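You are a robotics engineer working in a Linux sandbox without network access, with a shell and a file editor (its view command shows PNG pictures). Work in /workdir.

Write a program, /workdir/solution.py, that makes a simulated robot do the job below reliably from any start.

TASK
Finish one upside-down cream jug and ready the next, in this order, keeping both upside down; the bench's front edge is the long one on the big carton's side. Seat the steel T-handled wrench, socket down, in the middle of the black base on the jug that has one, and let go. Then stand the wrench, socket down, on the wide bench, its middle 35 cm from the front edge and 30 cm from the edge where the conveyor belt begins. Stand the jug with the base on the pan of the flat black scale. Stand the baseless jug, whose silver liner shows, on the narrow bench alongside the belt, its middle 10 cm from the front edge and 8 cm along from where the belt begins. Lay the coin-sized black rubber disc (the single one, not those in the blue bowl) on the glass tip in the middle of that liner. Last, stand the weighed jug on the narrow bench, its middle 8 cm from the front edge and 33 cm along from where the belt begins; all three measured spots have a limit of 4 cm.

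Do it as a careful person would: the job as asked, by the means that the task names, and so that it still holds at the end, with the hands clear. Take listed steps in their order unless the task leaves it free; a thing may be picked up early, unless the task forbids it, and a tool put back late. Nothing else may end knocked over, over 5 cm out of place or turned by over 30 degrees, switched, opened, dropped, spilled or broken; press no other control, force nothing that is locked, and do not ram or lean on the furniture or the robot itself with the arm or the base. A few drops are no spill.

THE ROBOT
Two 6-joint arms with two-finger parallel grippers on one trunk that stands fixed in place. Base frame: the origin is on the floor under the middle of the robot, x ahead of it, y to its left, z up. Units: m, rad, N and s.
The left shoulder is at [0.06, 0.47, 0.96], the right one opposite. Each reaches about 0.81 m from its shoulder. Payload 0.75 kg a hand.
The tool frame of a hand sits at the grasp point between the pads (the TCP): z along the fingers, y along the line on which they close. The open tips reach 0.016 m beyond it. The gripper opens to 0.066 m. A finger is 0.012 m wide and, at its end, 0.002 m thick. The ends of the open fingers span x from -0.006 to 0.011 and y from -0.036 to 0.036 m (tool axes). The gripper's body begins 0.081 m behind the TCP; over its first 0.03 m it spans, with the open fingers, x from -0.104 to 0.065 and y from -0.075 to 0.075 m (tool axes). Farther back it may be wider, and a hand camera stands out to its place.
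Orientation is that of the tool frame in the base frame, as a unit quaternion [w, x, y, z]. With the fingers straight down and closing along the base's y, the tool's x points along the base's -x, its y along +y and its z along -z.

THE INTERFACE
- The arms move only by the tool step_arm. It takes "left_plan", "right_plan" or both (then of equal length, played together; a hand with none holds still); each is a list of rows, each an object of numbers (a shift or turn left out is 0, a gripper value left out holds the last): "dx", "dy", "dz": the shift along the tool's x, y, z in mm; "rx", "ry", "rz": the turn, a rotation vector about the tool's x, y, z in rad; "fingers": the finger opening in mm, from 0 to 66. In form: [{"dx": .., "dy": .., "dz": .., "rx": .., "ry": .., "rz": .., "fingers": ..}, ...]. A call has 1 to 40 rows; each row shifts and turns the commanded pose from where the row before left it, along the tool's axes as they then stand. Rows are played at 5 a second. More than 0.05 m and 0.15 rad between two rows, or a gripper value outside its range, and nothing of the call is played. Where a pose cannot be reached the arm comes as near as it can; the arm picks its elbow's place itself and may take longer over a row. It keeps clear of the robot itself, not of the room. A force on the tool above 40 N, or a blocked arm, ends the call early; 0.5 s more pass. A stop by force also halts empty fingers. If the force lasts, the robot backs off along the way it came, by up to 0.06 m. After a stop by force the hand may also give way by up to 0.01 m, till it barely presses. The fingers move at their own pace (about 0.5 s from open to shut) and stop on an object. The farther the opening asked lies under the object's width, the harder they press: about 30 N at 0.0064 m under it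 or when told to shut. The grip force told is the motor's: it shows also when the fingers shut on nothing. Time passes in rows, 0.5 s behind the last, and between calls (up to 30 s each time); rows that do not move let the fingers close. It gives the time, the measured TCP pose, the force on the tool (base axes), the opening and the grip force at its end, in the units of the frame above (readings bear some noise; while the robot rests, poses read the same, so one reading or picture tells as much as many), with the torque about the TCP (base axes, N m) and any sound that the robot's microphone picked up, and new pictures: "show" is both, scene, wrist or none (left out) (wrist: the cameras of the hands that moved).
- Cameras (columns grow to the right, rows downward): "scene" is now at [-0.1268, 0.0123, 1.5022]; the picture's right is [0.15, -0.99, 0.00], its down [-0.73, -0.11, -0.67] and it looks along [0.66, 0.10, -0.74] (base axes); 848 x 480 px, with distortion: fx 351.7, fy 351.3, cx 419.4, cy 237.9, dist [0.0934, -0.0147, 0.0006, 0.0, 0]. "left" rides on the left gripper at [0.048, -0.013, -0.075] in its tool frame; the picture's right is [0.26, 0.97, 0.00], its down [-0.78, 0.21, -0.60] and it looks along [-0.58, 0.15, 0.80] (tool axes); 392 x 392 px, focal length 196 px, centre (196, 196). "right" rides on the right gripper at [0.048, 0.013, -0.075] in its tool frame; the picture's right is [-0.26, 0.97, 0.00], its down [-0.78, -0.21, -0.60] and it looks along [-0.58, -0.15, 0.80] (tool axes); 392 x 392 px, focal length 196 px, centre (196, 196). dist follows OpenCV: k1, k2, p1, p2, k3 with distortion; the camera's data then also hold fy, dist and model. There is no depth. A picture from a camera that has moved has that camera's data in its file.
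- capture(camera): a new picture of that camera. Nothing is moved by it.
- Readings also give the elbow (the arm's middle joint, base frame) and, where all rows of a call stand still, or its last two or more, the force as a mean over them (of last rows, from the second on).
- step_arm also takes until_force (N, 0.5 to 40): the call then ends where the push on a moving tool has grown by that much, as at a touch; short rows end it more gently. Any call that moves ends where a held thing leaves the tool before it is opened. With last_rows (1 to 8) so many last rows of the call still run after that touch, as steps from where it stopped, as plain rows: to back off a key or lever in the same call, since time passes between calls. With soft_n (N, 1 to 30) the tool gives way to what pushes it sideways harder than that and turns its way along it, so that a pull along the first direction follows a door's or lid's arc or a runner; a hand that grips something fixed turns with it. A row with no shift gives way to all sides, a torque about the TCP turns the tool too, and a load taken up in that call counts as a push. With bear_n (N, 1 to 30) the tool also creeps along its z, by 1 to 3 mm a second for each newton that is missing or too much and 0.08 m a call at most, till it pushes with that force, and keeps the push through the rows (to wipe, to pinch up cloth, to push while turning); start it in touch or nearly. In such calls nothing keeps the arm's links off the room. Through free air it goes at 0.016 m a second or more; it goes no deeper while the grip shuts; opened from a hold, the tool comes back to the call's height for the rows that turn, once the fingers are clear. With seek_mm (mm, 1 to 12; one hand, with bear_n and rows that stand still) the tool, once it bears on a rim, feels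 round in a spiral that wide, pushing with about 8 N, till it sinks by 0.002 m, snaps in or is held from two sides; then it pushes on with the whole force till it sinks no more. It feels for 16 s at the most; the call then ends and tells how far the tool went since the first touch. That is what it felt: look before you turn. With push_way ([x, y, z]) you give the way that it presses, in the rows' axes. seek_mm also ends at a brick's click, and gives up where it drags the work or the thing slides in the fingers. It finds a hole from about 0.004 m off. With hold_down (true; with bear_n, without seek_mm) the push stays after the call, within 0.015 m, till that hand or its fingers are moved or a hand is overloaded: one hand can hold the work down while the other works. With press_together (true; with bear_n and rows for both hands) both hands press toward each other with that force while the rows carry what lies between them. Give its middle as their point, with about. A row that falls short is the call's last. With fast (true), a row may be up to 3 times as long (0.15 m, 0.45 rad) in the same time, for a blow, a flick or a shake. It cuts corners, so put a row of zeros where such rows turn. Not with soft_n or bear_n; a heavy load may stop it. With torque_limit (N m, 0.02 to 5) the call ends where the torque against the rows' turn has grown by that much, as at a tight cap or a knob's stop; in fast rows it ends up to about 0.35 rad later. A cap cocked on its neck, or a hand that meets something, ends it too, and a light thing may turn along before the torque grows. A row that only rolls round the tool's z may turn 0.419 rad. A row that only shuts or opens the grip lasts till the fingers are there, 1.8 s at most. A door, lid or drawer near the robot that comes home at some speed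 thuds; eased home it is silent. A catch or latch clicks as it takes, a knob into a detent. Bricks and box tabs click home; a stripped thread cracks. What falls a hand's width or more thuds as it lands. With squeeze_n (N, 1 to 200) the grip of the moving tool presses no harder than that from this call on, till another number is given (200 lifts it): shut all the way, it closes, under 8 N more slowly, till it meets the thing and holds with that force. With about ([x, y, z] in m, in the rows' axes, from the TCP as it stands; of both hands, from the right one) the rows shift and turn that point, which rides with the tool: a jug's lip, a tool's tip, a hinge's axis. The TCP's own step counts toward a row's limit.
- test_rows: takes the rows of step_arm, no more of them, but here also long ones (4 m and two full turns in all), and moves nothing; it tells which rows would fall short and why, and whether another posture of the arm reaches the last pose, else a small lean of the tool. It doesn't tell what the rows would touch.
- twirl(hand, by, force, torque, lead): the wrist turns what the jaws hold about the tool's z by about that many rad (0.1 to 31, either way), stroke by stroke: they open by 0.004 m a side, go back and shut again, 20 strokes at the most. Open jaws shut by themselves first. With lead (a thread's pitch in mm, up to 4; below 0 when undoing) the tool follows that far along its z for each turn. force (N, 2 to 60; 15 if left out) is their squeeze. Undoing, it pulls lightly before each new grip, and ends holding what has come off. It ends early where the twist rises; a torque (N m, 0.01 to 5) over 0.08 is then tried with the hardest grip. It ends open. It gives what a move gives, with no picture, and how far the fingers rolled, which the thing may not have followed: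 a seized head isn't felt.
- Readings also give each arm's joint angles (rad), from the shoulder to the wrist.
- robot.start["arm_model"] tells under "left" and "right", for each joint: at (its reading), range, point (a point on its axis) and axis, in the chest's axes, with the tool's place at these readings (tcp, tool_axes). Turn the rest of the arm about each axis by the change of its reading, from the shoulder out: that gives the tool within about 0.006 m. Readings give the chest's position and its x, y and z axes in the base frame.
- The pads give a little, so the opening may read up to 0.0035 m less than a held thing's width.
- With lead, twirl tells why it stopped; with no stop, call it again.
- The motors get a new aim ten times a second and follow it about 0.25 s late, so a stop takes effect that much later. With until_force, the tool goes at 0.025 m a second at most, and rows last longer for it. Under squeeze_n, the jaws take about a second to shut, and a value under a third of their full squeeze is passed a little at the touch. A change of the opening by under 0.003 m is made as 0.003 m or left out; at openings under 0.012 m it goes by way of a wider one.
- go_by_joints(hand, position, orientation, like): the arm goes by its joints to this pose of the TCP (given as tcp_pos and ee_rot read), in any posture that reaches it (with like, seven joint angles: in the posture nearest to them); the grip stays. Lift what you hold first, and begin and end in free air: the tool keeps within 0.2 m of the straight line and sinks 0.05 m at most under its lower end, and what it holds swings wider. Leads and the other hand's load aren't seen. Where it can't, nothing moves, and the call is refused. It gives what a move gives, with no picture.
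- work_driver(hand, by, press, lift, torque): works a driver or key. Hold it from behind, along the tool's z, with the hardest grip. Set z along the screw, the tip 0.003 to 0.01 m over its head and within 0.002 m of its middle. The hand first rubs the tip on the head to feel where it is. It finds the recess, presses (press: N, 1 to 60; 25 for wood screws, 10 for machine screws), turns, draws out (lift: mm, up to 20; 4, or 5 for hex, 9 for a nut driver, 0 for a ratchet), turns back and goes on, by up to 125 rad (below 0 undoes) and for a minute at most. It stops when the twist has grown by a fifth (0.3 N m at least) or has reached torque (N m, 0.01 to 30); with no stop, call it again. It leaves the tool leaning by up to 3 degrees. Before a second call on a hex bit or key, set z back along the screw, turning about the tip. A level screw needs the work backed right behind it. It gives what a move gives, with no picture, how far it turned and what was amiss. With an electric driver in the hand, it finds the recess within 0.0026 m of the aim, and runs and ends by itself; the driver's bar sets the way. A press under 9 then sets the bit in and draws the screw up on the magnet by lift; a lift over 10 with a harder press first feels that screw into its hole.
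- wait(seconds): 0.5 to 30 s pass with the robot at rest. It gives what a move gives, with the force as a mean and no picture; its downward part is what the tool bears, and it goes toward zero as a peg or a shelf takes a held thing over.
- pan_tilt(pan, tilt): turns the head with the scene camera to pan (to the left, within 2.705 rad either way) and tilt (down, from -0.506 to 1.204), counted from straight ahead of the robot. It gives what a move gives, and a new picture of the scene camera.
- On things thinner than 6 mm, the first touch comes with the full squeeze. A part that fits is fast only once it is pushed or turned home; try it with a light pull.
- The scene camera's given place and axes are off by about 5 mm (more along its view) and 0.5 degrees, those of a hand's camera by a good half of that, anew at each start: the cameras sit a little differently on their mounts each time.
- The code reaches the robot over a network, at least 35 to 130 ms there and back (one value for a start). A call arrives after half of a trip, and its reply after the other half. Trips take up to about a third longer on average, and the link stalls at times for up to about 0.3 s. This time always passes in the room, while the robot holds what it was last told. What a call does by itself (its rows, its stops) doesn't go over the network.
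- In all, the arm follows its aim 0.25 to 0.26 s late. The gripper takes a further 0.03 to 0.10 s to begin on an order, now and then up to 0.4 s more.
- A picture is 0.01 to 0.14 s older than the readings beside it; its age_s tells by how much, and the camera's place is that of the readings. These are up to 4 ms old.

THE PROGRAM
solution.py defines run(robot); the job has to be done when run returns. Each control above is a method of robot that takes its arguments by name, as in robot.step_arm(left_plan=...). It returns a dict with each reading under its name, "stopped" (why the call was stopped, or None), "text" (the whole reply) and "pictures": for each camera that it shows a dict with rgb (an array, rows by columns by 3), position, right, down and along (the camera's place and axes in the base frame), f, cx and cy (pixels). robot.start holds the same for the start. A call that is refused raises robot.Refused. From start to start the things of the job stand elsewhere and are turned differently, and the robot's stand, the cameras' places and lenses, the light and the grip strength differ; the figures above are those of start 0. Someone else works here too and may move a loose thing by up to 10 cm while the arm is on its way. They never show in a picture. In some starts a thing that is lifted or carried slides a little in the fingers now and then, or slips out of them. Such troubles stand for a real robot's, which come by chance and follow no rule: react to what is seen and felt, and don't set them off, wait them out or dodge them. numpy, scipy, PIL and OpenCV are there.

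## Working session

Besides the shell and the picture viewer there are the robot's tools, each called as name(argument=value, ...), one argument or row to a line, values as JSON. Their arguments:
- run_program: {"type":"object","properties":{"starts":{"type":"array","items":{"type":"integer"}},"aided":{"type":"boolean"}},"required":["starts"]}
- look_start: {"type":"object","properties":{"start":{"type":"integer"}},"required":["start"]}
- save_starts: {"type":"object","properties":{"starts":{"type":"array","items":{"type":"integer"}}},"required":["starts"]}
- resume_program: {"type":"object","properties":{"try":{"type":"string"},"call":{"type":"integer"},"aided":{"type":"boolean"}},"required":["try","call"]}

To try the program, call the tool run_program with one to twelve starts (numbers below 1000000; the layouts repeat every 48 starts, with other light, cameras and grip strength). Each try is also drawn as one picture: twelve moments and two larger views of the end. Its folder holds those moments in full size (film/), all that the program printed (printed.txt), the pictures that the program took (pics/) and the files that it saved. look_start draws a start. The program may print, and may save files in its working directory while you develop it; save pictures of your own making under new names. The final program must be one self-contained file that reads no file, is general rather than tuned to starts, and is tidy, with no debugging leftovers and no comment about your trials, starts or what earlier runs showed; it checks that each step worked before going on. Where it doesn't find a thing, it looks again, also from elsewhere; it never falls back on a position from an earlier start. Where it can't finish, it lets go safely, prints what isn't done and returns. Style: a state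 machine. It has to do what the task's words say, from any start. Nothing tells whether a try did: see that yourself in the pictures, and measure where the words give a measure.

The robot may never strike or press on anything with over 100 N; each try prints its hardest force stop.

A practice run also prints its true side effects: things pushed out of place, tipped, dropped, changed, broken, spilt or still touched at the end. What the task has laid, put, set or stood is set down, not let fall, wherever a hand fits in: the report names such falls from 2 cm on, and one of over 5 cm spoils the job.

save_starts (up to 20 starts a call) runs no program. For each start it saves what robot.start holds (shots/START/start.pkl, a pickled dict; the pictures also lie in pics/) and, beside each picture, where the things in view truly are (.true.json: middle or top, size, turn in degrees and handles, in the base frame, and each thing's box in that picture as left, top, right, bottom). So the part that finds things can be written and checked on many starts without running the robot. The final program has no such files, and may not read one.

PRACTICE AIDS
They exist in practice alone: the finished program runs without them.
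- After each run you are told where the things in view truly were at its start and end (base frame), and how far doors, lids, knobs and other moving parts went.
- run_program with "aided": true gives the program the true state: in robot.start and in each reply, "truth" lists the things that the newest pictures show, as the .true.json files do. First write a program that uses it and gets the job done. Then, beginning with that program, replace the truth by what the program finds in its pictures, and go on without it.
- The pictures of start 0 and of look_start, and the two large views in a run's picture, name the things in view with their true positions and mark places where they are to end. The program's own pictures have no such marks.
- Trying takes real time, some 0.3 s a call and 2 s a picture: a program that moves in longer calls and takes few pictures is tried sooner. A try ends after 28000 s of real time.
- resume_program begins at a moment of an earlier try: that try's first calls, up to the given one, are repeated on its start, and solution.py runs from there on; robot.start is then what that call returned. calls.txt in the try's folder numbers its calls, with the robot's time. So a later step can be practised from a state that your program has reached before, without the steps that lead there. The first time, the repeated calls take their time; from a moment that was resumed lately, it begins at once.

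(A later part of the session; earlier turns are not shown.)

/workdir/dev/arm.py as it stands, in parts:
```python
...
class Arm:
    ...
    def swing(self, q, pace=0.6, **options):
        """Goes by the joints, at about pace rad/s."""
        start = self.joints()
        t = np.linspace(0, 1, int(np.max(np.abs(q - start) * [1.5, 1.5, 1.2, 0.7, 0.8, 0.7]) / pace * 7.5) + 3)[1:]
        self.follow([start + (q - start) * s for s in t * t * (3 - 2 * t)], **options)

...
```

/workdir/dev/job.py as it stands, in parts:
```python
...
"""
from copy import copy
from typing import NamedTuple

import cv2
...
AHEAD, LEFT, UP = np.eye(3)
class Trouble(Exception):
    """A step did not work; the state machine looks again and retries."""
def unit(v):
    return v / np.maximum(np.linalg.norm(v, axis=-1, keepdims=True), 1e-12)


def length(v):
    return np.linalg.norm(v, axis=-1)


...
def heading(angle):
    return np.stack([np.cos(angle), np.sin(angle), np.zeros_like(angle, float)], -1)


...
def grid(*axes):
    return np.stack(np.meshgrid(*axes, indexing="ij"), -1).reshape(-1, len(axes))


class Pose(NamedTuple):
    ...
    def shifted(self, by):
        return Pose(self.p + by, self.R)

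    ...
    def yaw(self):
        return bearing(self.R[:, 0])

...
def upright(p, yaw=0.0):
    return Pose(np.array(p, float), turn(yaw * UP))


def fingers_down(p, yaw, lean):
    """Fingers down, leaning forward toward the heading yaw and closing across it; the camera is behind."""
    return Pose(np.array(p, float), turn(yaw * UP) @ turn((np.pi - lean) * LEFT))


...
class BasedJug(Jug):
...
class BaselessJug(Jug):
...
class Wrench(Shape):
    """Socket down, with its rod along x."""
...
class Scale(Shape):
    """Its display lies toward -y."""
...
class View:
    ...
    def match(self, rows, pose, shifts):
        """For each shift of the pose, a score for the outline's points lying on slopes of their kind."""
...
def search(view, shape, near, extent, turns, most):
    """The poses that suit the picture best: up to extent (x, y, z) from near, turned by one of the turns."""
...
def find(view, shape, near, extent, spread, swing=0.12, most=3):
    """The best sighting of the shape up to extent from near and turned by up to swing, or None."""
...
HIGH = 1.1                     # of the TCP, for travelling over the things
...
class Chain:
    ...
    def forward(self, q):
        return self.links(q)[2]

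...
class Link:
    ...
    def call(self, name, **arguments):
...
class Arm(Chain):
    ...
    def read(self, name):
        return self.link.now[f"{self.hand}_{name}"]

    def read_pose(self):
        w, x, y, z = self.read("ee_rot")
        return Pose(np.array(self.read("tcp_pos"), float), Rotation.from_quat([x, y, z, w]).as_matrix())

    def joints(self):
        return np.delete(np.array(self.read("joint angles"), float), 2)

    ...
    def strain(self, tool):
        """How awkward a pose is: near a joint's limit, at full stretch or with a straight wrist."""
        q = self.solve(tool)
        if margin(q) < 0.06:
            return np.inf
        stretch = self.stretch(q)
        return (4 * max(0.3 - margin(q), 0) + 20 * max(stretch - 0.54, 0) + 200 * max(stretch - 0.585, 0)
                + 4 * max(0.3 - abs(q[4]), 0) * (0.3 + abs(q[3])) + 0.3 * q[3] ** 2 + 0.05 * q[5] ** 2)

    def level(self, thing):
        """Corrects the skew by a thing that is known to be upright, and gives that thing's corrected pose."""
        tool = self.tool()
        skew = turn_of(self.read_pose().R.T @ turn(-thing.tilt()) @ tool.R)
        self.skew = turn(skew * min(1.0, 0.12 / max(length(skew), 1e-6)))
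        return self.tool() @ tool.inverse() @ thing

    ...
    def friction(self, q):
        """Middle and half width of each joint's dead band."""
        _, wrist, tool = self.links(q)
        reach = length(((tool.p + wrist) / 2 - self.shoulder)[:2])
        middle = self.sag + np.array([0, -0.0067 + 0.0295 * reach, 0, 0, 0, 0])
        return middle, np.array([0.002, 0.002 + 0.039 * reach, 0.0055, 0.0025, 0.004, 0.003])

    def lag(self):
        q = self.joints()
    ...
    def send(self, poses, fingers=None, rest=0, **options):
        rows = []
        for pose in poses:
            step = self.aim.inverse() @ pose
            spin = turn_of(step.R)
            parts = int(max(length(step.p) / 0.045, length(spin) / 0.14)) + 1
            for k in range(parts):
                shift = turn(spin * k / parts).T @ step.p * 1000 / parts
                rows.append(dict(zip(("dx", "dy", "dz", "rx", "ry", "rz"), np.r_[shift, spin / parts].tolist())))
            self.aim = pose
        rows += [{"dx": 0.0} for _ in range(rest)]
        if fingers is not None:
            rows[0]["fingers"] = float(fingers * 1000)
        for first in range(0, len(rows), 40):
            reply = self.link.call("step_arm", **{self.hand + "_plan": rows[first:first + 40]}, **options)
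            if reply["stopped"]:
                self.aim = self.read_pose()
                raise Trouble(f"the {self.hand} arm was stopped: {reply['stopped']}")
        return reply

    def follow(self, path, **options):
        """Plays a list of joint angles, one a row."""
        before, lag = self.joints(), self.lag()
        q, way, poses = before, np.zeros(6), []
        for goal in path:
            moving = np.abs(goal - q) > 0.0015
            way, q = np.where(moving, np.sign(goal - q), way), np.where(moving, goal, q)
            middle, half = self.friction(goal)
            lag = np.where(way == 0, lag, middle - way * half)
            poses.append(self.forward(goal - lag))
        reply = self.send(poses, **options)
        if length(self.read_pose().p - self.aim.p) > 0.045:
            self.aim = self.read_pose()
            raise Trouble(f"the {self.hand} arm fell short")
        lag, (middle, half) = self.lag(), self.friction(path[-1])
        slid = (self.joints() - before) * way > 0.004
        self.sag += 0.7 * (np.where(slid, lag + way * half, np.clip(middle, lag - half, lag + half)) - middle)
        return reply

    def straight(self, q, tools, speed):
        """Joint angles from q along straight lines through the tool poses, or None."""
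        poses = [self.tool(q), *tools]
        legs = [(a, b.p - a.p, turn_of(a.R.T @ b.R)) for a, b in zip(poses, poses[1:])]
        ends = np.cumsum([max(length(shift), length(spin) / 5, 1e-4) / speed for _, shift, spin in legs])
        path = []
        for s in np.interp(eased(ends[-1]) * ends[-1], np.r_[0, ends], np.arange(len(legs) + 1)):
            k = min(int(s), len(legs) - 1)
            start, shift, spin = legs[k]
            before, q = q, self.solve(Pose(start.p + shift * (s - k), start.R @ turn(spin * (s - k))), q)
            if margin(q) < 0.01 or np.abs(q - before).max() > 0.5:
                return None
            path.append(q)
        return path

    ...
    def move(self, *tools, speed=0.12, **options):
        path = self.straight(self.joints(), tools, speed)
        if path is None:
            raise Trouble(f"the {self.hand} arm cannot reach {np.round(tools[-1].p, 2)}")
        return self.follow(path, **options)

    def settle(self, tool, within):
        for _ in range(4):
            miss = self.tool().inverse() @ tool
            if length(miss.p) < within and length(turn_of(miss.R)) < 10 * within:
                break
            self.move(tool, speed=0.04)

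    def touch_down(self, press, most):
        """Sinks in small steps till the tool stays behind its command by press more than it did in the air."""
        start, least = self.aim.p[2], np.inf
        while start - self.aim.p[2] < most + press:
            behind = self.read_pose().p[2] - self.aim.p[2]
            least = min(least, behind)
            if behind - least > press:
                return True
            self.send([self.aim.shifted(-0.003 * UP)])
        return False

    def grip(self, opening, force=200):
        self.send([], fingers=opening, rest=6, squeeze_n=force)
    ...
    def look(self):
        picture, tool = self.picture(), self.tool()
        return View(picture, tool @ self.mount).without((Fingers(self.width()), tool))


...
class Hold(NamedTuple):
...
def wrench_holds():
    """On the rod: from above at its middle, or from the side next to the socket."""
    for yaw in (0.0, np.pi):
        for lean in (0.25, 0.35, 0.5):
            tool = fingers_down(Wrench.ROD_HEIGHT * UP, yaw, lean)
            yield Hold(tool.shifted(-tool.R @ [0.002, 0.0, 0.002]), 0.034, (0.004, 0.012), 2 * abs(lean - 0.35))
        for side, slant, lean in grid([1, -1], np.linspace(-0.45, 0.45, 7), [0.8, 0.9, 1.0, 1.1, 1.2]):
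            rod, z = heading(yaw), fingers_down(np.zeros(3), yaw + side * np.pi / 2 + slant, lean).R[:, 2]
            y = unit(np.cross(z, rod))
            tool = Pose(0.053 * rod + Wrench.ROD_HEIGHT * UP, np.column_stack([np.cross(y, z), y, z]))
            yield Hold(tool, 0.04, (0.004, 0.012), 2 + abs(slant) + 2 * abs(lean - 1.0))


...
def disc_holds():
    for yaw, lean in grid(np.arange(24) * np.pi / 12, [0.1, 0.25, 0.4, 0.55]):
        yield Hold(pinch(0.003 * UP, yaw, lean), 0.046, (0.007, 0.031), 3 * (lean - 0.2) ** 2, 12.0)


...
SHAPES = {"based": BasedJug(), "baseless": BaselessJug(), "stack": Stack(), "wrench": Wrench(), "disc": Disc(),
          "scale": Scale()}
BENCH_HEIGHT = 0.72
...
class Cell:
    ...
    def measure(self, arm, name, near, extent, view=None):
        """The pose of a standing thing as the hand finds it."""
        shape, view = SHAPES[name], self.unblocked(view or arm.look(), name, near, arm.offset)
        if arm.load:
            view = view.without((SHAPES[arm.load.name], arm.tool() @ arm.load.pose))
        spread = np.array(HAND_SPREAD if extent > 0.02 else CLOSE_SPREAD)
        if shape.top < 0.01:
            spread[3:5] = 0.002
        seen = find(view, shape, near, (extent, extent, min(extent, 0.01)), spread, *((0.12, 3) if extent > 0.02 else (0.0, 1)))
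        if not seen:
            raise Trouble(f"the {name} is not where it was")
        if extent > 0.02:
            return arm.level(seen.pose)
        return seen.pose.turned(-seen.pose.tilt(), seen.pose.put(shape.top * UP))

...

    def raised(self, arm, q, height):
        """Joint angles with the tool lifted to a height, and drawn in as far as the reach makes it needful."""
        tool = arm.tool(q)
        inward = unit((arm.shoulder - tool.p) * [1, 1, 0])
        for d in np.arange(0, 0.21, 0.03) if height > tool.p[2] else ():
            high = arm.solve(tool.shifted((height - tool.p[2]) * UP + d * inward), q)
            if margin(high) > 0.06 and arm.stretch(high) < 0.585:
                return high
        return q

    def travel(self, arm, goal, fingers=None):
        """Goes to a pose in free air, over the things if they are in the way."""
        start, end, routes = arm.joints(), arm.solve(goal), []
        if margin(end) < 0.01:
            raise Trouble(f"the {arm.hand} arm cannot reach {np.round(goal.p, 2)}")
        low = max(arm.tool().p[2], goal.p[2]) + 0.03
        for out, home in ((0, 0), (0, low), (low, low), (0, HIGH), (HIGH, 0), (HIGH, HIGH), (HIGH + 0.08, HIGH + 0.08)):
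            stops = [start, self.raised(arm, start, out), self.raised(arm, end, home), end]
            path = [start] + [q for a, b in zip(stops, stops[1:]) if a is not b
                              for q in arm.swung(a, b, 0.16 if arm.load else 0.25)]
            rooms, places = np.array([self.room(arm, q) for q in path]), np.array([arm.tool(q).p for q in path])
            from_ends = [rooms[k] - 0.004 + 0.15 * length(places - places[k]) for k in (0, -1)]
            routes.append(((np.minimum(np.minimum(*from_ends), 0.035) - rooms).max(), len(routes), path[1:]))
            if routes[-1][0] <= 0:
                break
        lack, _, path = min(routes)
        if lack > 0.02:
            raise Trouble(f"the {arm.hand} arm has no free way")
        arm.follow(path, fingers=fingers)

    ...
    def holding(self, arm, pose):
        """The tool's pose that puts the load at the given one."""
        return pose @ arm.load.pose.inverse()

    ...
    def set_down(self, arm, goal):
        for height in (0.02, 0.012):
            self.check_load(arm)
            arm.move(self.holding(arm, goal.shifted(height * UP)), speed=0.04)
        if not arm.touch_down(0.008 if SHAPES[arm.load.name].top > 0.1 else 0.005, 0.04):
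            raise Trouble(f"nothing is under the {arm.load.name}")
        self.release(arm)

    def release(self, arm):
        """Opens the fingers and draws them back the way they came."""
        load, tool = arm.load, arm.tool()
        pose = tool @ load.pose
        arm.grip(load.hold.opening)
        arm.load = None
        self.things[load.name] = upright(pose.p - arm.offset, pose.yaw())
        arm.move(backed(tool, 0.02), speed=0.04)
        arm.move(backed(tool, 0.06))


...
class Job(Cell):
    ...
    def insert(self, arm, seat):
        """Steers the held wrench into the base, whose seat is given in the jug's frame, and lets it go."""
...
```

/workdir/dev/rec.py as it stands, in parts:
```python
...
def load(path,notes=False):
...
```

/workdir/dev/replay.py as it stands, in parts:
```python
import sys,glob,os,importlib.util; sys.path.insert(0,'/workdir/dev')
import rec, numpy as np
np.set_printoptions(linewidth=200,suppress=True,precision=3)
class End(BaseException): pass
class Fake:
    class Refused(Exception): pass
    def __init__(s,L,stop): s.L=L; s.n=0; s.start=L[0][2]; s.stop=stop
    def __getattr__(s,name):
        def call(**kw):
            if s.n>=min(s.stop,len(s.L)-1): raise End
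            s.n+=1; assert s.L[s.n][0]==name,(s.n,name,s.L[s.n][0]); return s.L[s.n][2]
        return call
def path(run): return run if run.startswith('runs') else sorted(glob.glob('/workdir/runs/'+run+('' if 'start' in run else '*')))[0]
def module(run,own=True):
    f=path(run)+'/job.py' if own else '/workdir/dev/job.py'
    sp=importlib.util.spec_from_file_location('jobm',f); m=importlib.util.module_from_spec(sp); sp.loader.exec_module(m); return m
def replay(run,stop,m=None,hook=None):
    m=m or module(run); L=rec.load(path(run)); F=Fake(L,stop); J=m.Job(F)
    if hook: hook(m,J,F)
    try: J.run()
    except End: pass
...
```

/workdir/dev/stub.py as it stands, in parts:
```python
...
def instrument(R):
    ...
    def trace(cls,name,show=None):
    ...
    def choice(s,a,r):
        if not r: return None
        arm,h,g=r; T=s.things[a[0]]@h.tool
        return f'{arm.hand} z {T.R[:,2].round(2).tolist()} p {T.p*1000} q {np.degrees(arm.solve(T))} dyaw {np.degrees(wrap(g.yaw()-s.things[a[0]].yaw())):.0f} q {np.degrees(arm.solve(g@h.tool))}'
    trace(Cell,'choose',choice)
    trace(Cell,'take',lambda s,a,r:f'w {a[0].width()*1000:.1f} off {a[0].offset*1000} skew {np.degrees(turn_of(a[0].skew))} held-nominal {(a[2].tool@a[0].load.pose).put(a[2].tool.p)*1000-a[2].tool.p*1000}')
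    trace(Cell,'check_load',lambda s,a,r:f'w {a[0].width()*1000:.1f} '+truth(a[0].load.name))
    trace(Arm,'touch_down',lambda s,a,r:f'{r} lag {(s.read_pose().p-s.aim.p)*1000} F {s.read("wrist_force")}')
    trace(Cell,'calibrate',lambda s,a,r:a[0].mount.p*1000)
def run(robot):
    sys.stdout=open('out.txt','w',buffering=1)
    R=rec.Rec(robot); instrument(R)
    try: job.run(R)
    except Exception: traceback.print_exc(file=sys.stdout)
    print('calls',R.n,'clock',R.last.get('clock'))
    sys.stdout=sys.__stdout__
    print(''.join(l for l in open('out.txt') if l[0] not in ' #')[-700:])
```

```bash
cd /workdir; python3 - <<'E'
p='src/p3_arm.py'; s=open(p).read()
s=s.replace('''                + 4 * max(0.3 - abs(q[4]), 0) * (0.3 + abs(q[3])) + 0.3 * q[3] ** 2 + 0.05 * q[5] ** 2)''',
'''                + 4 * max(0.35 - abs(q[4]), 0) * (0.5 + abs(q[3])) + 40 * max(0.2 - abs(q[4]), 0)
                + 0.3 * q[3] ** 2 + 0.05 * q[5] ** 2)''')
s=s.replace('''        middle = self.sag + np.array([0, -0.0067 + 0.0295 * reach, 0, 0, 0, 0])
''','''        middle = self.sag + np.array([0, -0.0067 + 0.0295 * reach, 0, 0, 0, 0])
        if self.load and self.load.name != "disc":
            middle += length((tool.p - self.shoulder)[:2]) * np.array([0, 0.03, 0.006, 0, 0, 0])
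''')
s=s.replace('''                raise Trouble(f"the {self.hand} arm was stopped: {reply['stopped']}")
        return reply
''','''                raise Trouble(f"the {self.hand} arm was stopped: {reply['stopped']}")
            if "out of reach" in reply["text"]:
                self.aim = self.read_pose()
                self.by_joints(self.joints())
                raise Trouble(f"the {self.hand} arm fell short")
        return reply

    def by_joints(self, q):
        q = q - self.friction(q)[0]
        pose = self.forward(q)
        reply = self.link.call("go_by_joints", hand=self.hand, position=pose.p.tolist(), like=np.insert(q, 2, 0.0).tolist(),
                               orientation=np.roll(Rotation.from_matrix(pose.R).as_quat(), 1).tolist())
        self.aim = self.read_pose() if reply["stopped"] else pose
        if reply["stopped"]:
            raise Trouble(f"the {self.hand} arm was stopped: {reply['stopped']}")
''')
s=s.replace('''        if length(self.read_pose().p - self.aim.p) > 0.045:
            self.aim = self.read_pose()
            raise Trouble(f"the {self.hand} arm fell short")
''','')
s=s.replace('''    def straight(self, q, tools, speed):''','''    def swing(self, path, **options):
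        """Follows a path in free air. Rows cannot take the wrist through its straight posture; the joints can."""
        for bent, part in groupby(range(len(path)), lambda k: abs(path[k][4]) > 0.17):
            part = list(part)
            if bent:
                self.follow([path[k] for k in part], **options)
            else:
                self.by_joints(path[min(part[-1] + 1, len(path) - 1)])

    def straight(self, q, tools, speed):''')
s=s.replace('''        start, least = self.aim.p[2], np.inf
        while start - self.aim.p[2] < most + press:
            behind = self.read_pose().p[2] - self.aim.p[2]
            least = min(least, behind)
            if behind - least > press:
                return True
            self.send([self.aim.shifted(-0.003 * UP)])
        return False
''','''        start, least = self.aim.p[2], np.inf
        self.move(self.tool().shifted(-0.003 * UP), speed=0.02)
        while start - self.aim.p[2] < most + press + 0.03:
            behind = self.read_pose().p[2] - self.aim.p[2]
            least = min(least, behind)
            if behind - least > press or self.read("wrist_force")[2] > 18:
                return True
            self.send([self.aim.shifted(-0.003 * UP)])
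        return False
''')
open(p,'w').write(s)
p='src/p0_head.py'; s=open(p).read()
s=s.replace('from copy import copy\n','from copy import copy\nfrom itertools import groupby, product\n')
open(p,'w').write(s)
p='src/p5_cell.py'; s=open(p).read()
s=s.replace('''    def raised(self, arm, q, height):
        """Joint angles with the tool lifted to a height, and drawn in as far as the reach makes it needful."""''','''    def raised(self, arm, q, height, least):
        """Joint angles with the tool lifted to a height, and drawn in by least or as far as the reach needs."""''')
s=s.replace('np.arange(0, 0.21, 0.03) if height','np.arange(least, 0.21, 0.03) if height')
s=s.replace('''        for out, home in ((0, 0), (0, low), (low, low), (0, HIGH), (HIGH, 0), (HIGH, HIGH), (HIGH + 0.08, HIGH + 0.08)):
            stops = [start, self.raised(arm, start, out), self.raised(arm, end, home), end]
''','''        heights = [(0, 0), (0, low), (low, low), (0, HIGH), (HIGH, 0), (HIGH, HIGH), (HIGH + 0.08, HIGH + 0.08)]
        for (out, home), inward in product(heights, (0.0, 0.06, 0.12)):
            stops = [start, self.raised(arm, start, out, inward), self.raised(arm, end, home, inward), end]
''')
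s=s.replace('arm.follow(path, fingers=fingers)','arm.swing(path, fingers=fingers)')
s=s.replace('''        seen = find(view, shape, near, (extent, extent, min(extent, 0.01)), spread,''','''        if name == "wrench":
            spread[3:] = np.maximum(spread[3:], [0.02, 0.02, 0.05])
        seen = find(view, shape, near, (extent, extent, min(extent, 0.01)), spread,''')
s=s.replace('''        self.things[load.name] = upright(pose.p - arm.offset, pose.yaw())
''','''        self.things[load.name] = upright((*(pose.p - arm.offset)[:2], level), pose.yaw())
''')
s=s.replace('''    def release(self, arm):
        """Opens the fingers and draws them back the way they came."""''','''    def release(self, arm, level):
        """Opens the fingers and draws them back the way they came; the load now stands at the given level."""''')
s=s.replace('''        if not arm.touch_down(0.008 if SHAPES[arm.load.name].top > 0.1 else 0.005, 0.04):
            raise Trouble(f"nothing is under the {arm.load.name}")
        self.release(arm)
''','''        if arm.load.name == "disc":
            arm.settle(self.holding(arm, goal.shifted(0.003 * UP)), 0.002)
        elif not arm.touch_down(0.008 if SHAPES[arm.load.name].top > 0.1 else 0.005, 0.04):
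            raise Trouble(f"nothing is under the {arm.load.name}")
        self.release(arm, self.level_under(goal.p[2] - arm.offset[2]))

    @staticmethod
    def level_under(height):
        return min(BENCH_HEIGHT + np.array([0, Scale.top, BasedJug.FLOOR]), key=lambda level: abs(level - height))
''')
open(p,'w').write(s)
p='src/p6_job.py'; s=open(p).read()
s=s.replace('''                self.release(arm)
                return jug''','''                self.release(arm, BENCH_HEIGHT + BasedJug.FLOOR)
                return jug''')
s=s.replace('''        self.release(arm)
        del self.things["disc"]''','''        self.release(arm, BENCH_HEIGHT + BaselessJug.TIP)
        arm.look()
        del self.things["disc"]''')
open(p,'w').write(s)
p='src/p4_holds.py'; s=open(p).read()
s=s.replace('''        for side, slant, lean in grid([1, -1], np.linspace(-0.45, 0.45, 7), [0.8, 0.9, 1.0, 1.1, 1.2]):
            rod, z = heading(yaw), fingers_down(np.zeros(3), yaw + side * np.pi / 2 + slant, lean).R[:, 2]
            y = unit(np.cross(z, rod))
            tool = Pose(0.053 * rod + Wrench.ROD_HEIGHT * UP, np.column_stack([np.cross(y, z), y, z]))
            yield Hold(tool, 0.04, (0.004, 0.012), 2 + abs(slant) + 2 * abs(lean - 1.0))
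''','''        for side, slant, lean in grid([1, -1], np.linspace(-0.45, 0.45, 7), [1.0, 1.1, 1.2]):
            rod, z = heading(yaw), fingers_down(np.zeros(3), yaw + side * np.pi / 2 + slant, lean).R[:, 2]
            y = unit(np.cross(rod, z))
            tool = Pose(0.055 * rod + Wrench.ROD_HEIGHT * UP + 0.003 * z, np.column_stack([np.cross(y, z), y, z]))
            yield Hold(tool, 0.04, (0.004, 0.012), 2 + 2 * abs(slant) + 6 * (1.2 - lean))
''')
s=s.replace('[0.1, 0.25, 0.4, 0.55]','[0.0, 0.1, 0.25, 0.4, 0.55, 0.7]')
open(p,'w').write(s)
p='dev/stub.py'; s=open(p).read()
s=s.replace("    R=rec.Rec(robot); instrument(R)\n","    import shutil; shutil.copy('/workdir/dev/job.py','job.py')\n    R=rec.Rec(robot); instrument(R)\n")
s=s.replace("    trace(Cell,'calibrate'","    trace(Arm,'by_joints',lambda s,a,r:f'{np.degrees(a[0])} {np.degrees(s.joints())} t {R.last[\"clock\"]}')\n    trace(Cell,'calibrate'")
open(p,'w').write(s)
E
./build.sh; cp dev/stub.py solution.py
```

```text
(no output)
```

run_program(
  starts=[4,1],
  aided=true,
)

```text
start 4: the program ran to its end; ended at 529 s after 284 calls; force stops 0; side effects: none; picture: runs/017_start4/film.png
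truly, at the start (base frame, m): socket wrench middle [0.388, -0.288, 0.756], turned -136.0 degrees; jug base middle [0.378, -0.122, 0.96], turned 78.0 degrees; based vacuum jug middle [0.383, -0.098, 0.841], turned 78.0 degrees; baseless vacuum jug middle [0.454, 0.11, 0.841], turned 180.0 degrees; rubber tip guard middle [0.38, -0.21, 0.724], turned -90.0 degrees; glass tip of the liner top [0.479, 0.11, 0.943], turned 60.0 degrees; jug base middle [0.459, -0.45, 0.896], turned -52.0 degrees; jug base middle [0.461, -0.45, 0.878], turned 80.0 degrees; jug base middle [0.461, -0.45, 0.86], turned -171.0 degrees; jug base middle [0.46, -0.45, 0.842], turned 35.0 degrees; jug lid middle [0.379, -0.119, 0.729], turned to 0.0 degrees (shut 0.0, open 70.0); jug base middle [0.461, -0.45, 0.824], turned 156.0 degrees; jug base middle [0.46, -0.45, 0.806], turned 62.0 degrees; jug lid middle [0.476, 0.11, 0.729], turned to 0.0 degrees (shut 0.0, open 70.0)
truly, at the end (base frame, m): socket wrench middle [0.658, 0.359, 0.756], turned -98.0 degrees; jug base middle [0.371, -0.284, 0.96], turned 82.0 degrees; end bench top [0.73, 0.8, 0.72], turned -90.0 degrees; based vacuum jug middle [0.374, -0.259, 0.841], turned 82.0 degrees; kitchen scale pan top [0.55, -0.182, 0.738], turned 0.0 degrees; baseless vacuum jug middle [0.392, -0.038, 0.841], turned -177.0 degrees; rubber tip guard middle [0.411, -0.038, 0.952], turned -78.0 degrees; glass tip of the liner top [0.416, -0.037, 0.943], turned 63.0 degrees; jug base middle [0.459, -0.45, 0.896], turned -52.0 degrees; jug base middle [0.461, -0.45, 0.878], turned 80.0 degrees; jug base middle [0.461, -0.45, 0.86], turned -171.0 degrees; jug base middle [0.46, -0.45, 0.842], turned 35.0 degrees; jug base middle [0.461, -0.45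, 0.824], turned 156.0 degrees; jug base middle [0.376, -0.571, 0.77], turned 108.0 degrees; jug base middle [0.46, -0.45, 0.806], turned 62.0 degrees; jug base middle [0.46, -0.45, 0.788], turned -36.0 degrees
truly, parts that move: jug lid turns from 0 (shut) to 70 (open) degrees: 0 at the start, 0 to 0 on the way, 0 at the end; jug lid turns from 0 (shut) to 70 (open) degrees: 0 at the start, 0 to 0 on the way, 0 at the end; jug lid turns from 0 (shut) to 70 (open) degrees: 0 at the start, 0 to 0 on the way, 0 at the end; kitchen scale tare button slides from 0 (shut) to 2 (open) mm: -0 at the start, -0 to -0 on the way, -0 at the end; jug lid turns from 0 (shut) to 70 (open) degrees: 0 at the start, 0 to 0 on the way, 0 at the end; mains switch turns from 0 (shut) to 90 (open) degrees: 90 at the start, 90 to 90 on the way, 90 at the end; start button slides from 0 (shut) to 4 (open) mm: -0 at the start, -0 to -0 on the way, -0 at the end; stop button slides from 0 (shut) to 4 (open) mm: -0 at the start, -0 to -0 on the way, -0 at the end
Trouble while standing the wrench on the wide bench: go_by_joints was refused: it found no way there; nothing moved.
The job is done.
calls 283 clock 529.3

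start 1: the program ran to its end; ended at 541 s after 288 calls; force stops 0; side effects: none; picture: runs/017_start1/film.png
truly, at the start (base frame, m): socket wrench middle [0.388, -0.238, 0.756], turned -136.0 degrees; jug base middle [0.378, -0.072, 0.96], turned 78.0 degrees; end bench top [0.73, 0.85, 0.72], turned -90.0 degrees; based vacuum jug middle [0.383, -0.048, 0.841], turned 78.0 degrees; baseless vacuum jug middle [0.474, 0.179, 0.841], turned 9.0 degrees; rubber tip guard middle [0.38, -0.16, 0.724], turned -90.0 degrees; glass tip of the liner top [0.449, 0.175, 0.943], turned -110.0 degrees; jug lid middle [0.379, -0.069, 0.729], turned to 0.0 degrees (shut 0.0, open 70.0); jug base middle [0.459, -0.4, 0.896], turned -52.0 degrees; jug base middle [0.461, -0.4, 0.878], turned 80.0 degrees; jug base middle [0.461, -0.4, 0.86], turned -171.0 degrees
truly, at the end (base frame, m): socket wrench middle [0.658, 0.404, 0.756], turned -105.0 degrees; jug base middle [0.383, -0.235, 0.96], turned 99.0 degrees; end bench top [0.73, 0.85, 0.72], turned -90.0 degrees; based vacuum jug middle [0.379, -0.211, 0.841], turned 99.0 degrees; kitchen scale pan top [0.55, -0.132, 0.738], turned 0.0 degrees; baseless vacuum jug middle [0.406, 0.026, 0.841], turned 20.0 degrees; rubber tip guard middle [0.374, 0.015, 0.951], turned -119.0 degrees; glass tip of the liner top [0.383, 0.017, 0.943], turned -100.0 degrees; jug base middle [0.469, -0.412, 0.896], turned -54.0 degrees; jug base middle [0.467, -0.408, 0.878], turned 79.0 degrees; jug base middle [0.466, -0.406, 0.86], turned -172.0 degrees; jug base middle [0.463, -0.404, 0.842], turned 34.0 degrees; jug base middle [0.376, -0.521, 0.77], turned 108.0 degrees; jug base middle [0.384, -0.82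, 0.914], turned 148.0 degrees; jug base middle [0.463, -0.403, 0.824], turned 156.0 degrees; jug base middle [0.384, -0.82, 0.896], turned 165.0 degrees
truly, parts that move: jug lid turns from 0 (shut) to 70 (open) degrees: 0 at the start, 0 to 0 on the way, 0 at the end; kitchen scale tare button slides from 0 (shut) to 2 (open) mm: -0 at the start, -0 to -0 on the way, -0 at the end; stop button slides from 0 (shut) to 4 (open) mm: -0 at the start, -0 to -0 on the way, -0 at the end; start button slides from 0 (shut) to 4 (open) mm: -0 at the start, -0 to -0 on the way, -0 at the end
se is now the measured one.
Trouble while seating the wrench in the base: the right arm was stopped: stopped in row 6 (right hand): the held thing left the tool; the commanded pose is now the measured one.
Trouble while seating the wrench in the base: the right arm was stopped: stopped in row 6 (right hand): the held thing left the tool; the commanded pose is now the measured one.
Trouble while standing the wrench on the wide bench: the wrench is not where it was.
Trouble while standing the weighed jug on the narrow bench: the right arm was stopped: stopped in row 5 (right hand): the held thing left the tool; the commanded pose is now the measured one.
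The job is done.
calls 288 clock 541.3
```

```bash
cd /workdir; cat > dev/lg.py <<'E'
import sys,glob,re
run=sorted(glob.glob('/workdir/runs/'+sys.argv[1]+('' if 'start' in sys.argv[1] else '*')))[0]
a,b=(int(x) for x in (sys.argv[2:4] or (0,9999))); pat=sys.argv[4] if len(sys.argv)>4 else ' S | cpu nothing'
n=0
for l in open(run+'/out.txt'):
    m=re.match(r'\s*#(\d+)(?:-(\d+))?',l)
    if m: n=int(m.group(2) or m.group(1))
    if a<=n<=b and not re.search(pat,l):
        l=re.sub(r' cpu .*| \(right hand\)| \(left hand\)|; the commanded pose.*','',l.rstrip()); l=re.sub(r'(\d)\.(?=[ \]])',r'\1',l); l=re.sub(r'\[ +','[',re.sub(r'(?<=\S) +',' ',l)).replace(' ]',']').replace(' t0 z0.72;',';')
        print(l[:210])
E
python3 dev/lg.py 017_start1 8 130; cat runs/017_start1/printed.txt | tail -5 | cut -c1-200
```

```text
  #8 fit H Fingers 0.80/83 [-0.1 -1.7 3.6] yaw -0.0 tilt [0.1 0.1] d [-0.1 0.3 -0.4]
  #4-8 calibrate [49 14.3 -77.4]
#8 seat_wrench t=15.4 socket w [388 -238 756] y-136; based va [383 -48 841] y78; baseless [474 179 841] y9; rubber t [380 -160 724] y-90 t0 z0.72
  #11-11 choose right z [0.25, 0.23, -0.94] p [396.1 -242.8 788.9] q [32.2 20.8 123.3 13 16.6 -22.7] dyaw -12 q [53.6 17.9 73.4 -8.1 70.3 24.4]
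  #13 find H Wrench 0.79/170 [382.5 -236.9 721.9] yaw 43.7 tilt [0.6 2.4] d [-10.3 6.1 1.8]
  #15 find H Wrench 0.72/228 [391.2 -242.5 723] yaw 42.9 tilt [-0.2 -0.4] d [-0 -3.2 0.9]
  #11-20 take w 9.9 off [-4.5 4.6 2] skew [2 -1.3 -0.8] held-nominal [-0.4 -0 0.4]
  #22 held H Wrench 0.71/157 [388.5 -243 751.6] yaw 42.7 tilt [-0 -0.2] d [-1.2 -1.1 0.3]
  #21-22 check_load w 9.9 socket w [386 -238 784] y-136 t0 z0.748
Trouble while seating the wrench in the base: the right arm was stopped: stopped in row 6: the held thing left the tool
#24 let_go t=49.8
#26 seat_wrench t=54.0 socket w [384 -216 756] y-158; based va [383 -48 841] y78; baseless [474 179 841] y9; rubber t [380 -160 724] y-90 t0 z0.72
  #28-28 choose right z [0.31, 0.15, -0.94] p [392.4 -220.6 788.9] q [37.8 22.1 120.3 -5.9 18.9 17.8] dyaw 5 q [52.6 18.2 72.7 -5.3 71 23.2]
  #30 find H Wrench 0.76/163 [383.3 -222.9 719.7] yaw 21.3 tilt [-1 0.9] d [-2.6 -5.4 -2.4]
  #32 find H Wrench 0.68/218 [386.4 -224.1 721.6] yaw 20.5 tilt [-0.8 -0.2] d [-0.5 -3.7 1.2]
  #28-36 take w 10.1 off [-4.7 1.5 0.4] skew [1.6 -2.5 -0.6] held-nominal [-0.6 0 -0.2]
Trouble while seating the wrench in the base: the right arm was stopped: stopped in row 6: the held thing left the tool
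#37 let_go t=74.7
#39 seat_wrench t=78.9 socket w [387 -217 756] y-160; based va [383 -48 841] y78; baseless [474 179 841] y9; rubber t [380 -160 724] y-90 t0 z0.72
  #41-41 choose right z [0.45, 0.16, -0.88] p [395 -221.7 789.1] q [40.1 21.4 124.7 -41.1 11.5 60] dyaw 12 q [54 13.8 80.9 -9.7 60.8 26.3]
  #43 find H Wrench 0.62/135 [390.6 -227 719.7] yaw 17.4 tilt [-0.5 0.1] d [1.1 -6.1 -0.7]
  #45 find H Wrench 0.71/226 [392.7 -228.7 721.3] yaw 18.2 tilt [-0.7 -0.9] d [1 -2.6 1.4]
  #41-49 take w 10.6 off [-3.5 -3.4 -0.1] skew [1.2 -2.7 -0.4] held-nominal [-0.2 0 -0.5]
Trouble while seating the wrench in the base: the right arm was stopped: stopped in row 6: the held thing left the tool
#50 let_go t=103.9
#52 seat_wrench t=108.3 socket w [389 -219 756] y-161; based va [383 -48 841] y78; baseless [474 179 841] y9; rubber t [380 -160 724] y-90 t0 z0.72
  #54-54 choose right z [0.46, 0.15, -0.88] p [397.2 -223 789.1] q [40.2 21.7 124.2 -41.5 12.7 61.2] dyaw 13 q [54.1 14 80.5 -10.1 61.3 26.4]
  #56 find H Wrench 0.64/140 [392.9 -226.3 720] yaw 15.5 tilt [0.2 0.2] d [0.1 0.2 0]
  #58 find H Wrench 0.67/214 [394.6 -230.5 721.4] yaw 17.0 tilt [-1 -1] d [0.2 -2.7 1.3]
  #54-62 take w 10.6 off [-3 -3.7 -0] skew [1.4 -2.8 -0.5] held-nominal [0 0.1 -0.1]
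  #64 held H Wrench 0.68/158 [394.8 -231.4 750.7] yaw 16.2 tilt [-1.1 -1.3] d [-0.5 -0.3 0.2]
  #63-64 check_load w 10.6 socket w [391 -221 785] y-162 t1 z0.748
  #67 held H Wrench 0.83/207 [415 -114.5 1005.2] yaw 30.8 tilt [1.8 -2.2] d [-0.6 0.1 -10.3]
  #67-67 check_load w 10.6 socket w [415 -112 1040] y-150 t3 z0.999
  #67 find H BasedJug 0.71/46 [375.3 -73.5 725.1] yaw 78.2 tilt [1.1 -0.1] d [-6.3 -0.2 5]
  #69 held H Wrench 0.78/194 [374.7 -82.3 994.5] yaw 34.6 tilt [-0 0] d [-0 -0.1 0.2]
  #69-69 check_load w 10.6 socket w [376 -77 1028] y-148 t1 z0.991
  #69 find H BasedJug 0.84/71 [375.3 -79 724.6] yaw 78.5 tilt [-0.1 -0.2] d [0.1 1.9 0.2]
  miss 0 [-2.2 -3.2 25.9]
  #71 held H Wrench 0.76/190 [374.8 -76.9 984.2] yaw 33.9 tilt [0.1 -0.1] d [-0 0 0.1]
  #71-71 check_load w 10.6 socket w [376 -72 1018] y-148 t1 z0.98
  #71 find H BasedJug 0.76/69 [375.7 -78.9 724.4] yaw 78.5 tilt [-0.1 -0.2] d [0.2 0.2 -0.3]
  miss 1 [0.6 1.2 15.9]
  #73 held H Wrench 0.76/191 [375.1 -76.6 975.1] yaw 33.4 tilt [0.5 0.3] d [-0 0 0]
  #73-73 check_load w 10.6 socket w [377 -71 1009] y-149 t2 z0.97
  #73 find H BasedJug 0.75/71 [375.4 -79.6 724] yaw 78.5 tilt [-0.2 -0.1] d [-0.1 -0.5 -0.4]
  miss 2 [1.4 1.6 7.1]
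  #75 held H Wrench 0.79/198 [375.1 -78.3 974.4] yaw 33.2 tilt [0 -0.8] d [-0 -0.1 0.1]
  #75-75 check_load w 10.6 socket w [376 -73 1009] y-149 t2 z0.969
  #75 find H BasedJug 0.70/61 [375 -79.4 723.8] yaw 78.5 tilt [-0.1 -0] d [0 -0.1 -0.2]
  miss 3 [0.5 0.3 6.6]
  #77 held H Wrench 0.77/189 [369.2 -82 973.1] yaw 32.0 tilt [-3.2 7.4] d [-0.6 -0.2 0.5]
  #77-77 check_load w 10.6 socket w [375 -75 1007] y-148 t7 z0.957
  #77 find H BasedJug 0.73/61 [371.1 -81.9 725.3] yaw 78.5 tilt [-0 -0] d [-3.9 -2.9 1.5]
  miss 4 [-1.6 0.8 3.8]
  #77-80 touch_down True lag [1.1 2.1 11.7] F [9.6, 13.3, 17.4]
  #84 find H Wrench 0.59/182 [378.2 -76.3 968.6] yaw 32.7 tilt [-4.5 4.8] d [10.6 7 4.2]
  #84 find H BasedJug 0.80/65 [374.3 -79.5 724.8] yaw 78.5 tilt [-0.1 -0.1] d [3.1 2.6 -0.5]
  seated [9.2 -7.4 -0.6]
#84 stand_wrench t=172.3 socket w [380 -70 1005] y-148 t8 z0.953; based va [383 -48 841] y78; baseless [474 179 841] y9; rubber t [380 -160 724] y-90 t0 z0.72
  #86-86 choose left z [0.6, -0.66, -0.45] p [362.4 -111.8 1028.9] q [67.9 28.5 76.1 -53.4 22.4 -29.4] dyaw 23 q [7.2 46.3 99.7 -31 -31.7 -71.2]
  #88 find H Wrench 0.47/94 [392.6 -70.6 958.6] yaw 32.8 tilt [-4.2 5.6] d [-3 6.5 -5.8]
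  #89-90 by_joints [62.9 12.3 95.8 -12.3 9.3 -69] [62.9 12.3 96.3 -12.8 8.9 -68.2] t 189.1
  #91 find H Wrench NONE near [406.4 -60.3 963.3]
Trouble while standing the wrench on the wide bench: the wrench is not where it was.
#91 let_go t=189.9
#93 stand_wrench t=194.0 socket w [380 -70 1005] y-148 t8 z0.953; based va [383 -48 841] y78; baseless [474 179 841] y9; rubber t [380 -160 724] y-90 t0 z0.72
  #95-95 choose left z [0.6, -0.66, -0.45] p [362.3 -112 1028.9] q [66.7 27.9 76.9 -47.1 19.1 -29.5] dyaw 34 q [10.7 46.8 98.1 -11.4 -28 -74.9]
  #97 find H Wrench 0.62/131 [394.7 -56.7 966] yaw 42.5 tilt [-1.6 3.5] d [-8 5.3 2.6]
  #99 find H Wrench 0.54/108 [387.9 -56.5 973.7] yaw 42.2 tilt [-1.8 4.1] d [-6.7 1 6.4]
  #95-103 take w 6.7 off [-5.6 15.2 3.2] skew [-1.1 3 6.1] held-nominal [1.6 0.7 0.5]
  #105 held H Wrench 0.72/98 [386.5 -62.9 1003.2] yaw 36.1 tilt [0.8 8] d [2.1 -11.3 -5.1]
  #104-105 check_load w 6.7 socket w [381 -69 1041] y-148 t9 z0.988
  #107-108 by_joints [12.2 28.6 94 0.7 -10.4 -86.3] [12.2 27.1 93.7 0.1 -9.9 -85.9] t 233.9
  #110 held H Wrench 0.62/80 [658 408.8 764.1] yaw 73.4 tilt [-0.7 -0.1] d [-0.8 0.8 0.2]
  #109-110 check_load w 6.7 socket w [655 407 803] y-107 t5 z0.759
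  #112 held H Wrench 0.60/80 [662.9 406.7 742] yaw 74.1 tilt [-0.9 -1.3] d [3.4 -1.8 -1.1]
  #111-112 check_load w 6.7 socket w [655 408 781] y-104 t5 z0.74
  #113-120 touch_down True lag [-5.9 0.9 -10.8] F [-11.0, 2.8, 8.3]
#123 stand_wrench t=252.9 socket w [658 404 756] y-105; based va [383 -48 841] y78; baseless [474 179 841] y9; rubber t [380 -160 724] y-90 t0 z0.72
  #124-125 by_joints [2.4 11.4 108.4 10.3 17 -58.7] [2.5 12.4 108.9 10.3 16.9 -59] t 256.1
#127 weigh_jug t=261.0 socket w [658 404 756] y-105; based va [383 -48 841] y78; baseless [474 179 841] y9; rubber t [380 -160 724] y-90 t0 z0.72
  #128-128 choose right z [0.42, 0.1, -0.9] p [391.5 -122 983.2] q [51.6 12 92.4 -15.2 56.2 45.1] dyaw 0 q [31.4 29.8 61.5 -5.6 65.6 19.9]
  #130 find H BasedJug 0.87/185 [367.5 -91.1 720.9] yaw 78.9 tilt [-2 0.2] d [-12.4 -4.6 0.7]
Trouble while standing the wrench on the wide bench: the wrench is not where it was.
Trouble while standing the weighed jug on the narrow bench: the right arm was stopped: stopped in row 5 (right hand): the held thing left the tool; the commanded pose is now the measured one.
The job is done.
calls 288 clock 541.3
```

```bash
cd /workdir; python3 dev/lg.py 017_start1 130 300 ' S | held H| by_j' | cut -c1-190; python3 - <<'E'
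import sys; sys.path.insert(0,'/workdir/dev')
from replay import *
L=rec.load(path('017_start1'))
for i in (20,21,22,23,24,36,37,49,50,62,63):
    r=L[i][2]; print(i,L[i][0],len(L[i][1].get('right_plan',[])),r['clock'],r['right_tcp_pos'],r['right_gripper_width'],r['right_grip_force'],r['right_wrist_force'],[l for l in r['text'].split('\n') if 'sound' in l or 'hear' in l or 'thud' in l])
print(L[24][2]['text'][-900:])
E
```

```text
  #130 find H BasedJug 0.87/185 [367.5 -91.1 720.9] yaw 78.9 tilt [-2 0.2] d [-12.4 -4.6 0.7]
  #132 find H BasedJug 0.77/181 [373.3 -77.1 720.6] yaw 78.2 tilt [0.4 -0.1] d [3.6 -1.9 -1.5]
  #128-139 take w 23.4 off [-14.7 -2.2 2] skew [0.5 -2.9 -0.1] held-nominal [-0.8 -1 2.6]
  #140-141 check_load w 23.4 based va [376 -51 869] y80 t1 z0.746
  #143-144 check_load w 23.4 based va [548 -111 877] y75 t2 z0.752
  #145-146 check_load w 23.4 based va [550 -112 879] y75 t2 z0.754
  #147-155 touch_down True lag [0.1 1.2 -20.4] F [23.4, 15.1, 4.5]
#158 weigh_jug t=318.9 socket w [658 404 756] y-105; based va [551 -110 859] y76 t0 z0.738; baseless [474 179 841] y9; rubber t [380 -160 724] y-90 t0 z0.72
#160 stand_baseless t=324.2 socket w [658 404 756] y-105; based va [551 -110 859] y76 t0 z0.738; baseless [474 179 841] y9; rubber t [380 -160 724] y-90 t0 z0.72
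  #161-161 choose left z [0.03, -0.15, -0.99] p [385.7 159.6 948.5] q [40 14.8 92.8 9.1 64.3 -37.4] dyaw 0 q [58.8 31.3 66.7 5.3 71.6 -16.5]
  #163 find H BaselessJug 0.76/100 [441.7 210.1 724.6] yaw 7.0 tilt [3.7 1.5] d [-4.7 5.3 0.7]
  #165 find H BaselessJug 0.67/82 [451.3 180.7 723.2] yaw 7.0 tilt [0.2 -0.5] d [-3.9 -2.5 -2.6]
  #161-169 take w 3.0 off [-5.2 8.2 5.8] skew [-1.7 -0.9 6.3] held-nominal [-0.2 -1.2 -0.1]
  #170-171 check_load w 3.4 baseless [463 192 852] y17 t4 z0.724
  #173-174 check_load w 3.4 baseless [403 31 855] y20 t5 z0.726
  #175-176 check_load w 3.4 baseless [403 30 857] y20 t5 z0.728
  #177-184 touch_down True lag [-4.1 -3.2 -2] F [3.9, -11.5, 10.9]
#187 stand_baseless t=365.3 socket w [658 404 756] y-105; based va [551 -110 859] y76 t0 z0.738; baseless [406 26 841] y20; rubber t [380 -160 724] y-90 t0 z0.72
#189 lay_disc t=371.2 socket w [658 404 756] y-105; based va [551 -110 859] y76 t0 z0.738; baseless [406 26 841] y20; rubber t [380 -160 724] y-90 t0 z0.72
  #190-190 choose right z [0.11, 0.37, -0.92] p [385.5 -166.4 739.4] q [37.5 34.4 110.9 34.2 22.2 -67.3] dyaw -14 q [54.8 34 60.9 2.7 65.2 -6.6]
  #192 find H Disc 0.97/31 [382.2 -154.2 725.9] yaw -0.7 tilt [0 -0] d [10.7 12 3.8]
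  #194 find H Disc 0.94/30 [382.1 -161.6 725.2] yaw -0.7 tilt [0 -0] d [-0.1 -7.4 -0.7]
  #190-198 take w 7.5 off [-4 9.7 5.8] skew [0.5 -2.8 -0.1] held-nominal [-0 -0.3 -0.4]
  #199-200 check_load w 7.7 rubber t [376 -160 752] y-102 t1 z0.748
  #204 find H BaselessJug 0.52/53 [369.9 18.3 735.2] yaw 11.2 tilt [0.5 0.6] d [-13.9 -8.1 9.4]
  #204-205 check_load w 7.7 rubber t [367 -35 1106] y-120 t1 z1.102
  #207 find H BaselessJug 0.53/65 [380.9 15.9 724.5] yaw 11.2 tilt [0 0.1] d [6.9 0.8 -10.3]
  #207-208 check_load w 7.7 rubber t [370 18 995] y-119 t2 z0.991
  #210 find H BaselessJug 0.53/39 [378.9 12.9 724.7] yaw 11.2 tilt [0.1 0] d [-2.3 -3 0.2]
#218 stand_weighed t=427.1 socket w [658 404 756] y-105; based va [551 -110 859] y76 t0 z0.738; baseless [406 26 841] y20; rubber t [374 15 951] y-119 t25 z0.939
  #220-220 choose right z [0.51, 0.25, -0.83] p [567.8 -184.4 1000.5] q [29.6 24.8 72.2 -0.9 51.3 4] dyaw 0 q [27.6 -11.2 123.4 0.6 36.1 1.2]
  #222 find H BasedJug 0.91/193 [542.1 -132.1 743.1] yaw 76.5 tilt [0.7 -0.7] d [-8.7 -5.9 -0.7]
  #224 find H BasedJug 0.71/170 [543.4 -137.1 740.9] yaw 76.1 tilt [0.6 -0.3] d [4.9 -2.7 -0.7]
  #220-228 take w 22.7 off [-14.7 1.9 3.5] skew [1.5 -1.8 -0.5] held-nominal [-0.4 0.7 -0.4]
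  #229-230 check_load w 22.4 based va [544 -131 865] y86 t8 z0.726
  #232-233 check_load w 22.4 based va [376 -237 869] y82 t9 z0.73
  #234-235 check_load w 22.4 based va [374 -237 854] y82 t9 z0.715
  #236-240 touch_down True lag [2.1 -1.4 12.3] F [3.0, -1.6, 14.2]
#243 stand_weighed t=471.0 socket w [658 404 756] y-105; based va [386 -249 841] y82; baseless [406 26 841] y20; rubber t [374 15 951] y-119 t25 z0.939
  #245-245 choose right z [0.12, 0.08, -0.99] p [414.4 -317.9 983.4] q [21.8 2.6 101.9 3 69.1 -12] dyaw -11 q [27.4 2.4 102.2 0.9 68.5 5.7]
  #247 find H BasedJug 0.96/207 [378.2 -261.7 729.4] yaw 84.8 tilt [1.8 -0.5] d [4.1 7.5 5.8]
  #249 find H BasedJug 0.78/185 [378.8 -274.2 726.5] yaw 84.1 tilt [0.4 -0.1] d [3.9 -0.6 -1.7]
  #245-253 take w 22.4 off [-12.1 3.6 8.2] skew [2.7 -0.5 -0.7] held-nominal [-0.1 -0.7 -0]
Trouble while standing the weighed jug on the narrow bench: the right arm was stopped: stopped in row 5: the held thing left the tool
#254 let_go t=490.9
#256 stand_weighed t=495.1 socket w [658 404 756] y-105; based va [369 -263 841] y101; baseless [406 26 841] y20; rubber t [374 15 951] y-119 t25 z0.939
  #258-258 choose right z [0.12, 0.09, -0.99] p [349.5 -254.2 983.4] q [35 -2.9 108.7 3.3 66.2 -2.8] dyaw 0 q [39.9 4 100.3 2.5 67.4 2.4]
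  #260 find H BasedJug 0.91/202 [368.9 -287.9 728.9] yaw 103.7 tilt [0.2 -0.3] d [2.5 0.9 0.6]
  #262 find H BasedJug 0.86/263 [368.2 -289.9 724.9] yaw 102.9 tilt [-0.2 -0.1] d [1 0.9 -3.8]
  #258-266 take w 23.0 off [-10.6 3.7 8.7] skew [2.7 -0.1 -0.7] held-nominal [1.2 0.3 0.5]
  #267-268 check_load w 23.0 based va [360 -265 858] y101 t3 z0.733
  #270-271 check_load w 23.0 based va [376 -217 864] y98 t1 z0.741
  #272-273 check_load w 23.2 based va [380 -213 865] y99 t1 z0.742
  #274-283 touch_down True lag [0.9 1.3 -2.7] F [9.6, 10.7, 6.0]
#286 stand_weighed t=536.2 socket w [658 404 756] y-105; based va [379 -211 841] y99; baseless [406 26 841] y20; rubber t [374 15 951] y-119 t25 z0.939
The job is done.
calls 288 clock 541.3
20 step_arm 6 43.2 [0.3926, -0.2411, 0.7913] 0.0099 26.8 [-5.9, -6.5, 4.4] []
21 step_arm 6 45.0 [0.3904, -0.2411, 0.8195] 0.0099 27.2 [0.2, -0.3, -15.5] []
22 step_arm 1 45.8 [0.3906, -0.2409, 0.8198] 0.0099 26.7 [1.2, 0.4, -16.5] []
23 step_arm 2 47.4 [0.3936, -0.2399, 0.8223] 0.0099 27.2 [-12.5, -6.2, -2.6] []
24 step_arm 29 49.8 [0.4173, -0.2212, 0.9192] 0.0 21.3 [-0.2, -1.6, 0.9] []
36 step_arm 6 72.5 [0.3887, -0.2229, 0.7906] 0.0101 26.8 [-9.8, -7.8, 5.3] []
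37 step_arm 6 74.7 [0.3914, -0.2224, 0.8255] 0.0 21.5 [-0.7, -2.3, -0.4] []
49 step_arm 6 101.8 [0.3946, -0.2268, 0.7912] 0.0106 27.1 [-4.8, -1.4, 6.0] []
50 step_arm 6 103.9 [0.3957, -0.2274, 0.8239] 0.0 21.2 [0.1, -2.0, 0.5] []
62 step_arm 6 131.8 [0.3951, -0.2285, 0.7906] 0.0106 26.7 [-7.2, -4.9, 6.9] []
63 step_arm 6 133.6 [0.3946, -0.2301, 0.8193] 0.0106 26.7 [3.1, 0.2, -17.4] []
, 0.5241, 1.1527]
left_ee_rot: [0.055, -0.006, 0.998, 0.011]
left_wrist_force: [-3.0, -1.6, -4.3]
left_ft_torque: [0.06, -0.36, -0.01]
left_gripper_width: 0.0659
left_grip_force: 0.1
left_joint angles: [-0.243, -0.452, 0.0, 1.7, 0.005, 1.782, -0.23]
left_elbow: [-0.015, 0.4509, 1.2558]
right_tcp_pos: [0.4173, -0.2212, 0.9192]
right_ee_rot: [0.147, -0.361, 0.916, 0.091]
right_wrist_force: [-0.2, -1.6, 0.9]
right_ft_torque: [-0.01, 0.13, -0.02]
right_gripper_width: 0.0
right_grip_force: 21.3
right_joint angles: [0.55, 0.159, 0.0, 1.897, 0.182, 0.77, -0.312]
right_elbow: [0.1501, -0.4151, 1.2469]
right joints allow a turn about the tool's z of: [3.316, -2.618]
chest position: [0.0, 0.0002, 0.9601]
chest axes: [[1.0, 0.0, 0.0], [0.0, 1.0, 0.0], [0.0, 0.0, 1.0]]
head pan, tilt: [0.0, 0.801]
stopped in row 6 (right hand): the held thing left the tool; the commanded pose is now the measured one
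```

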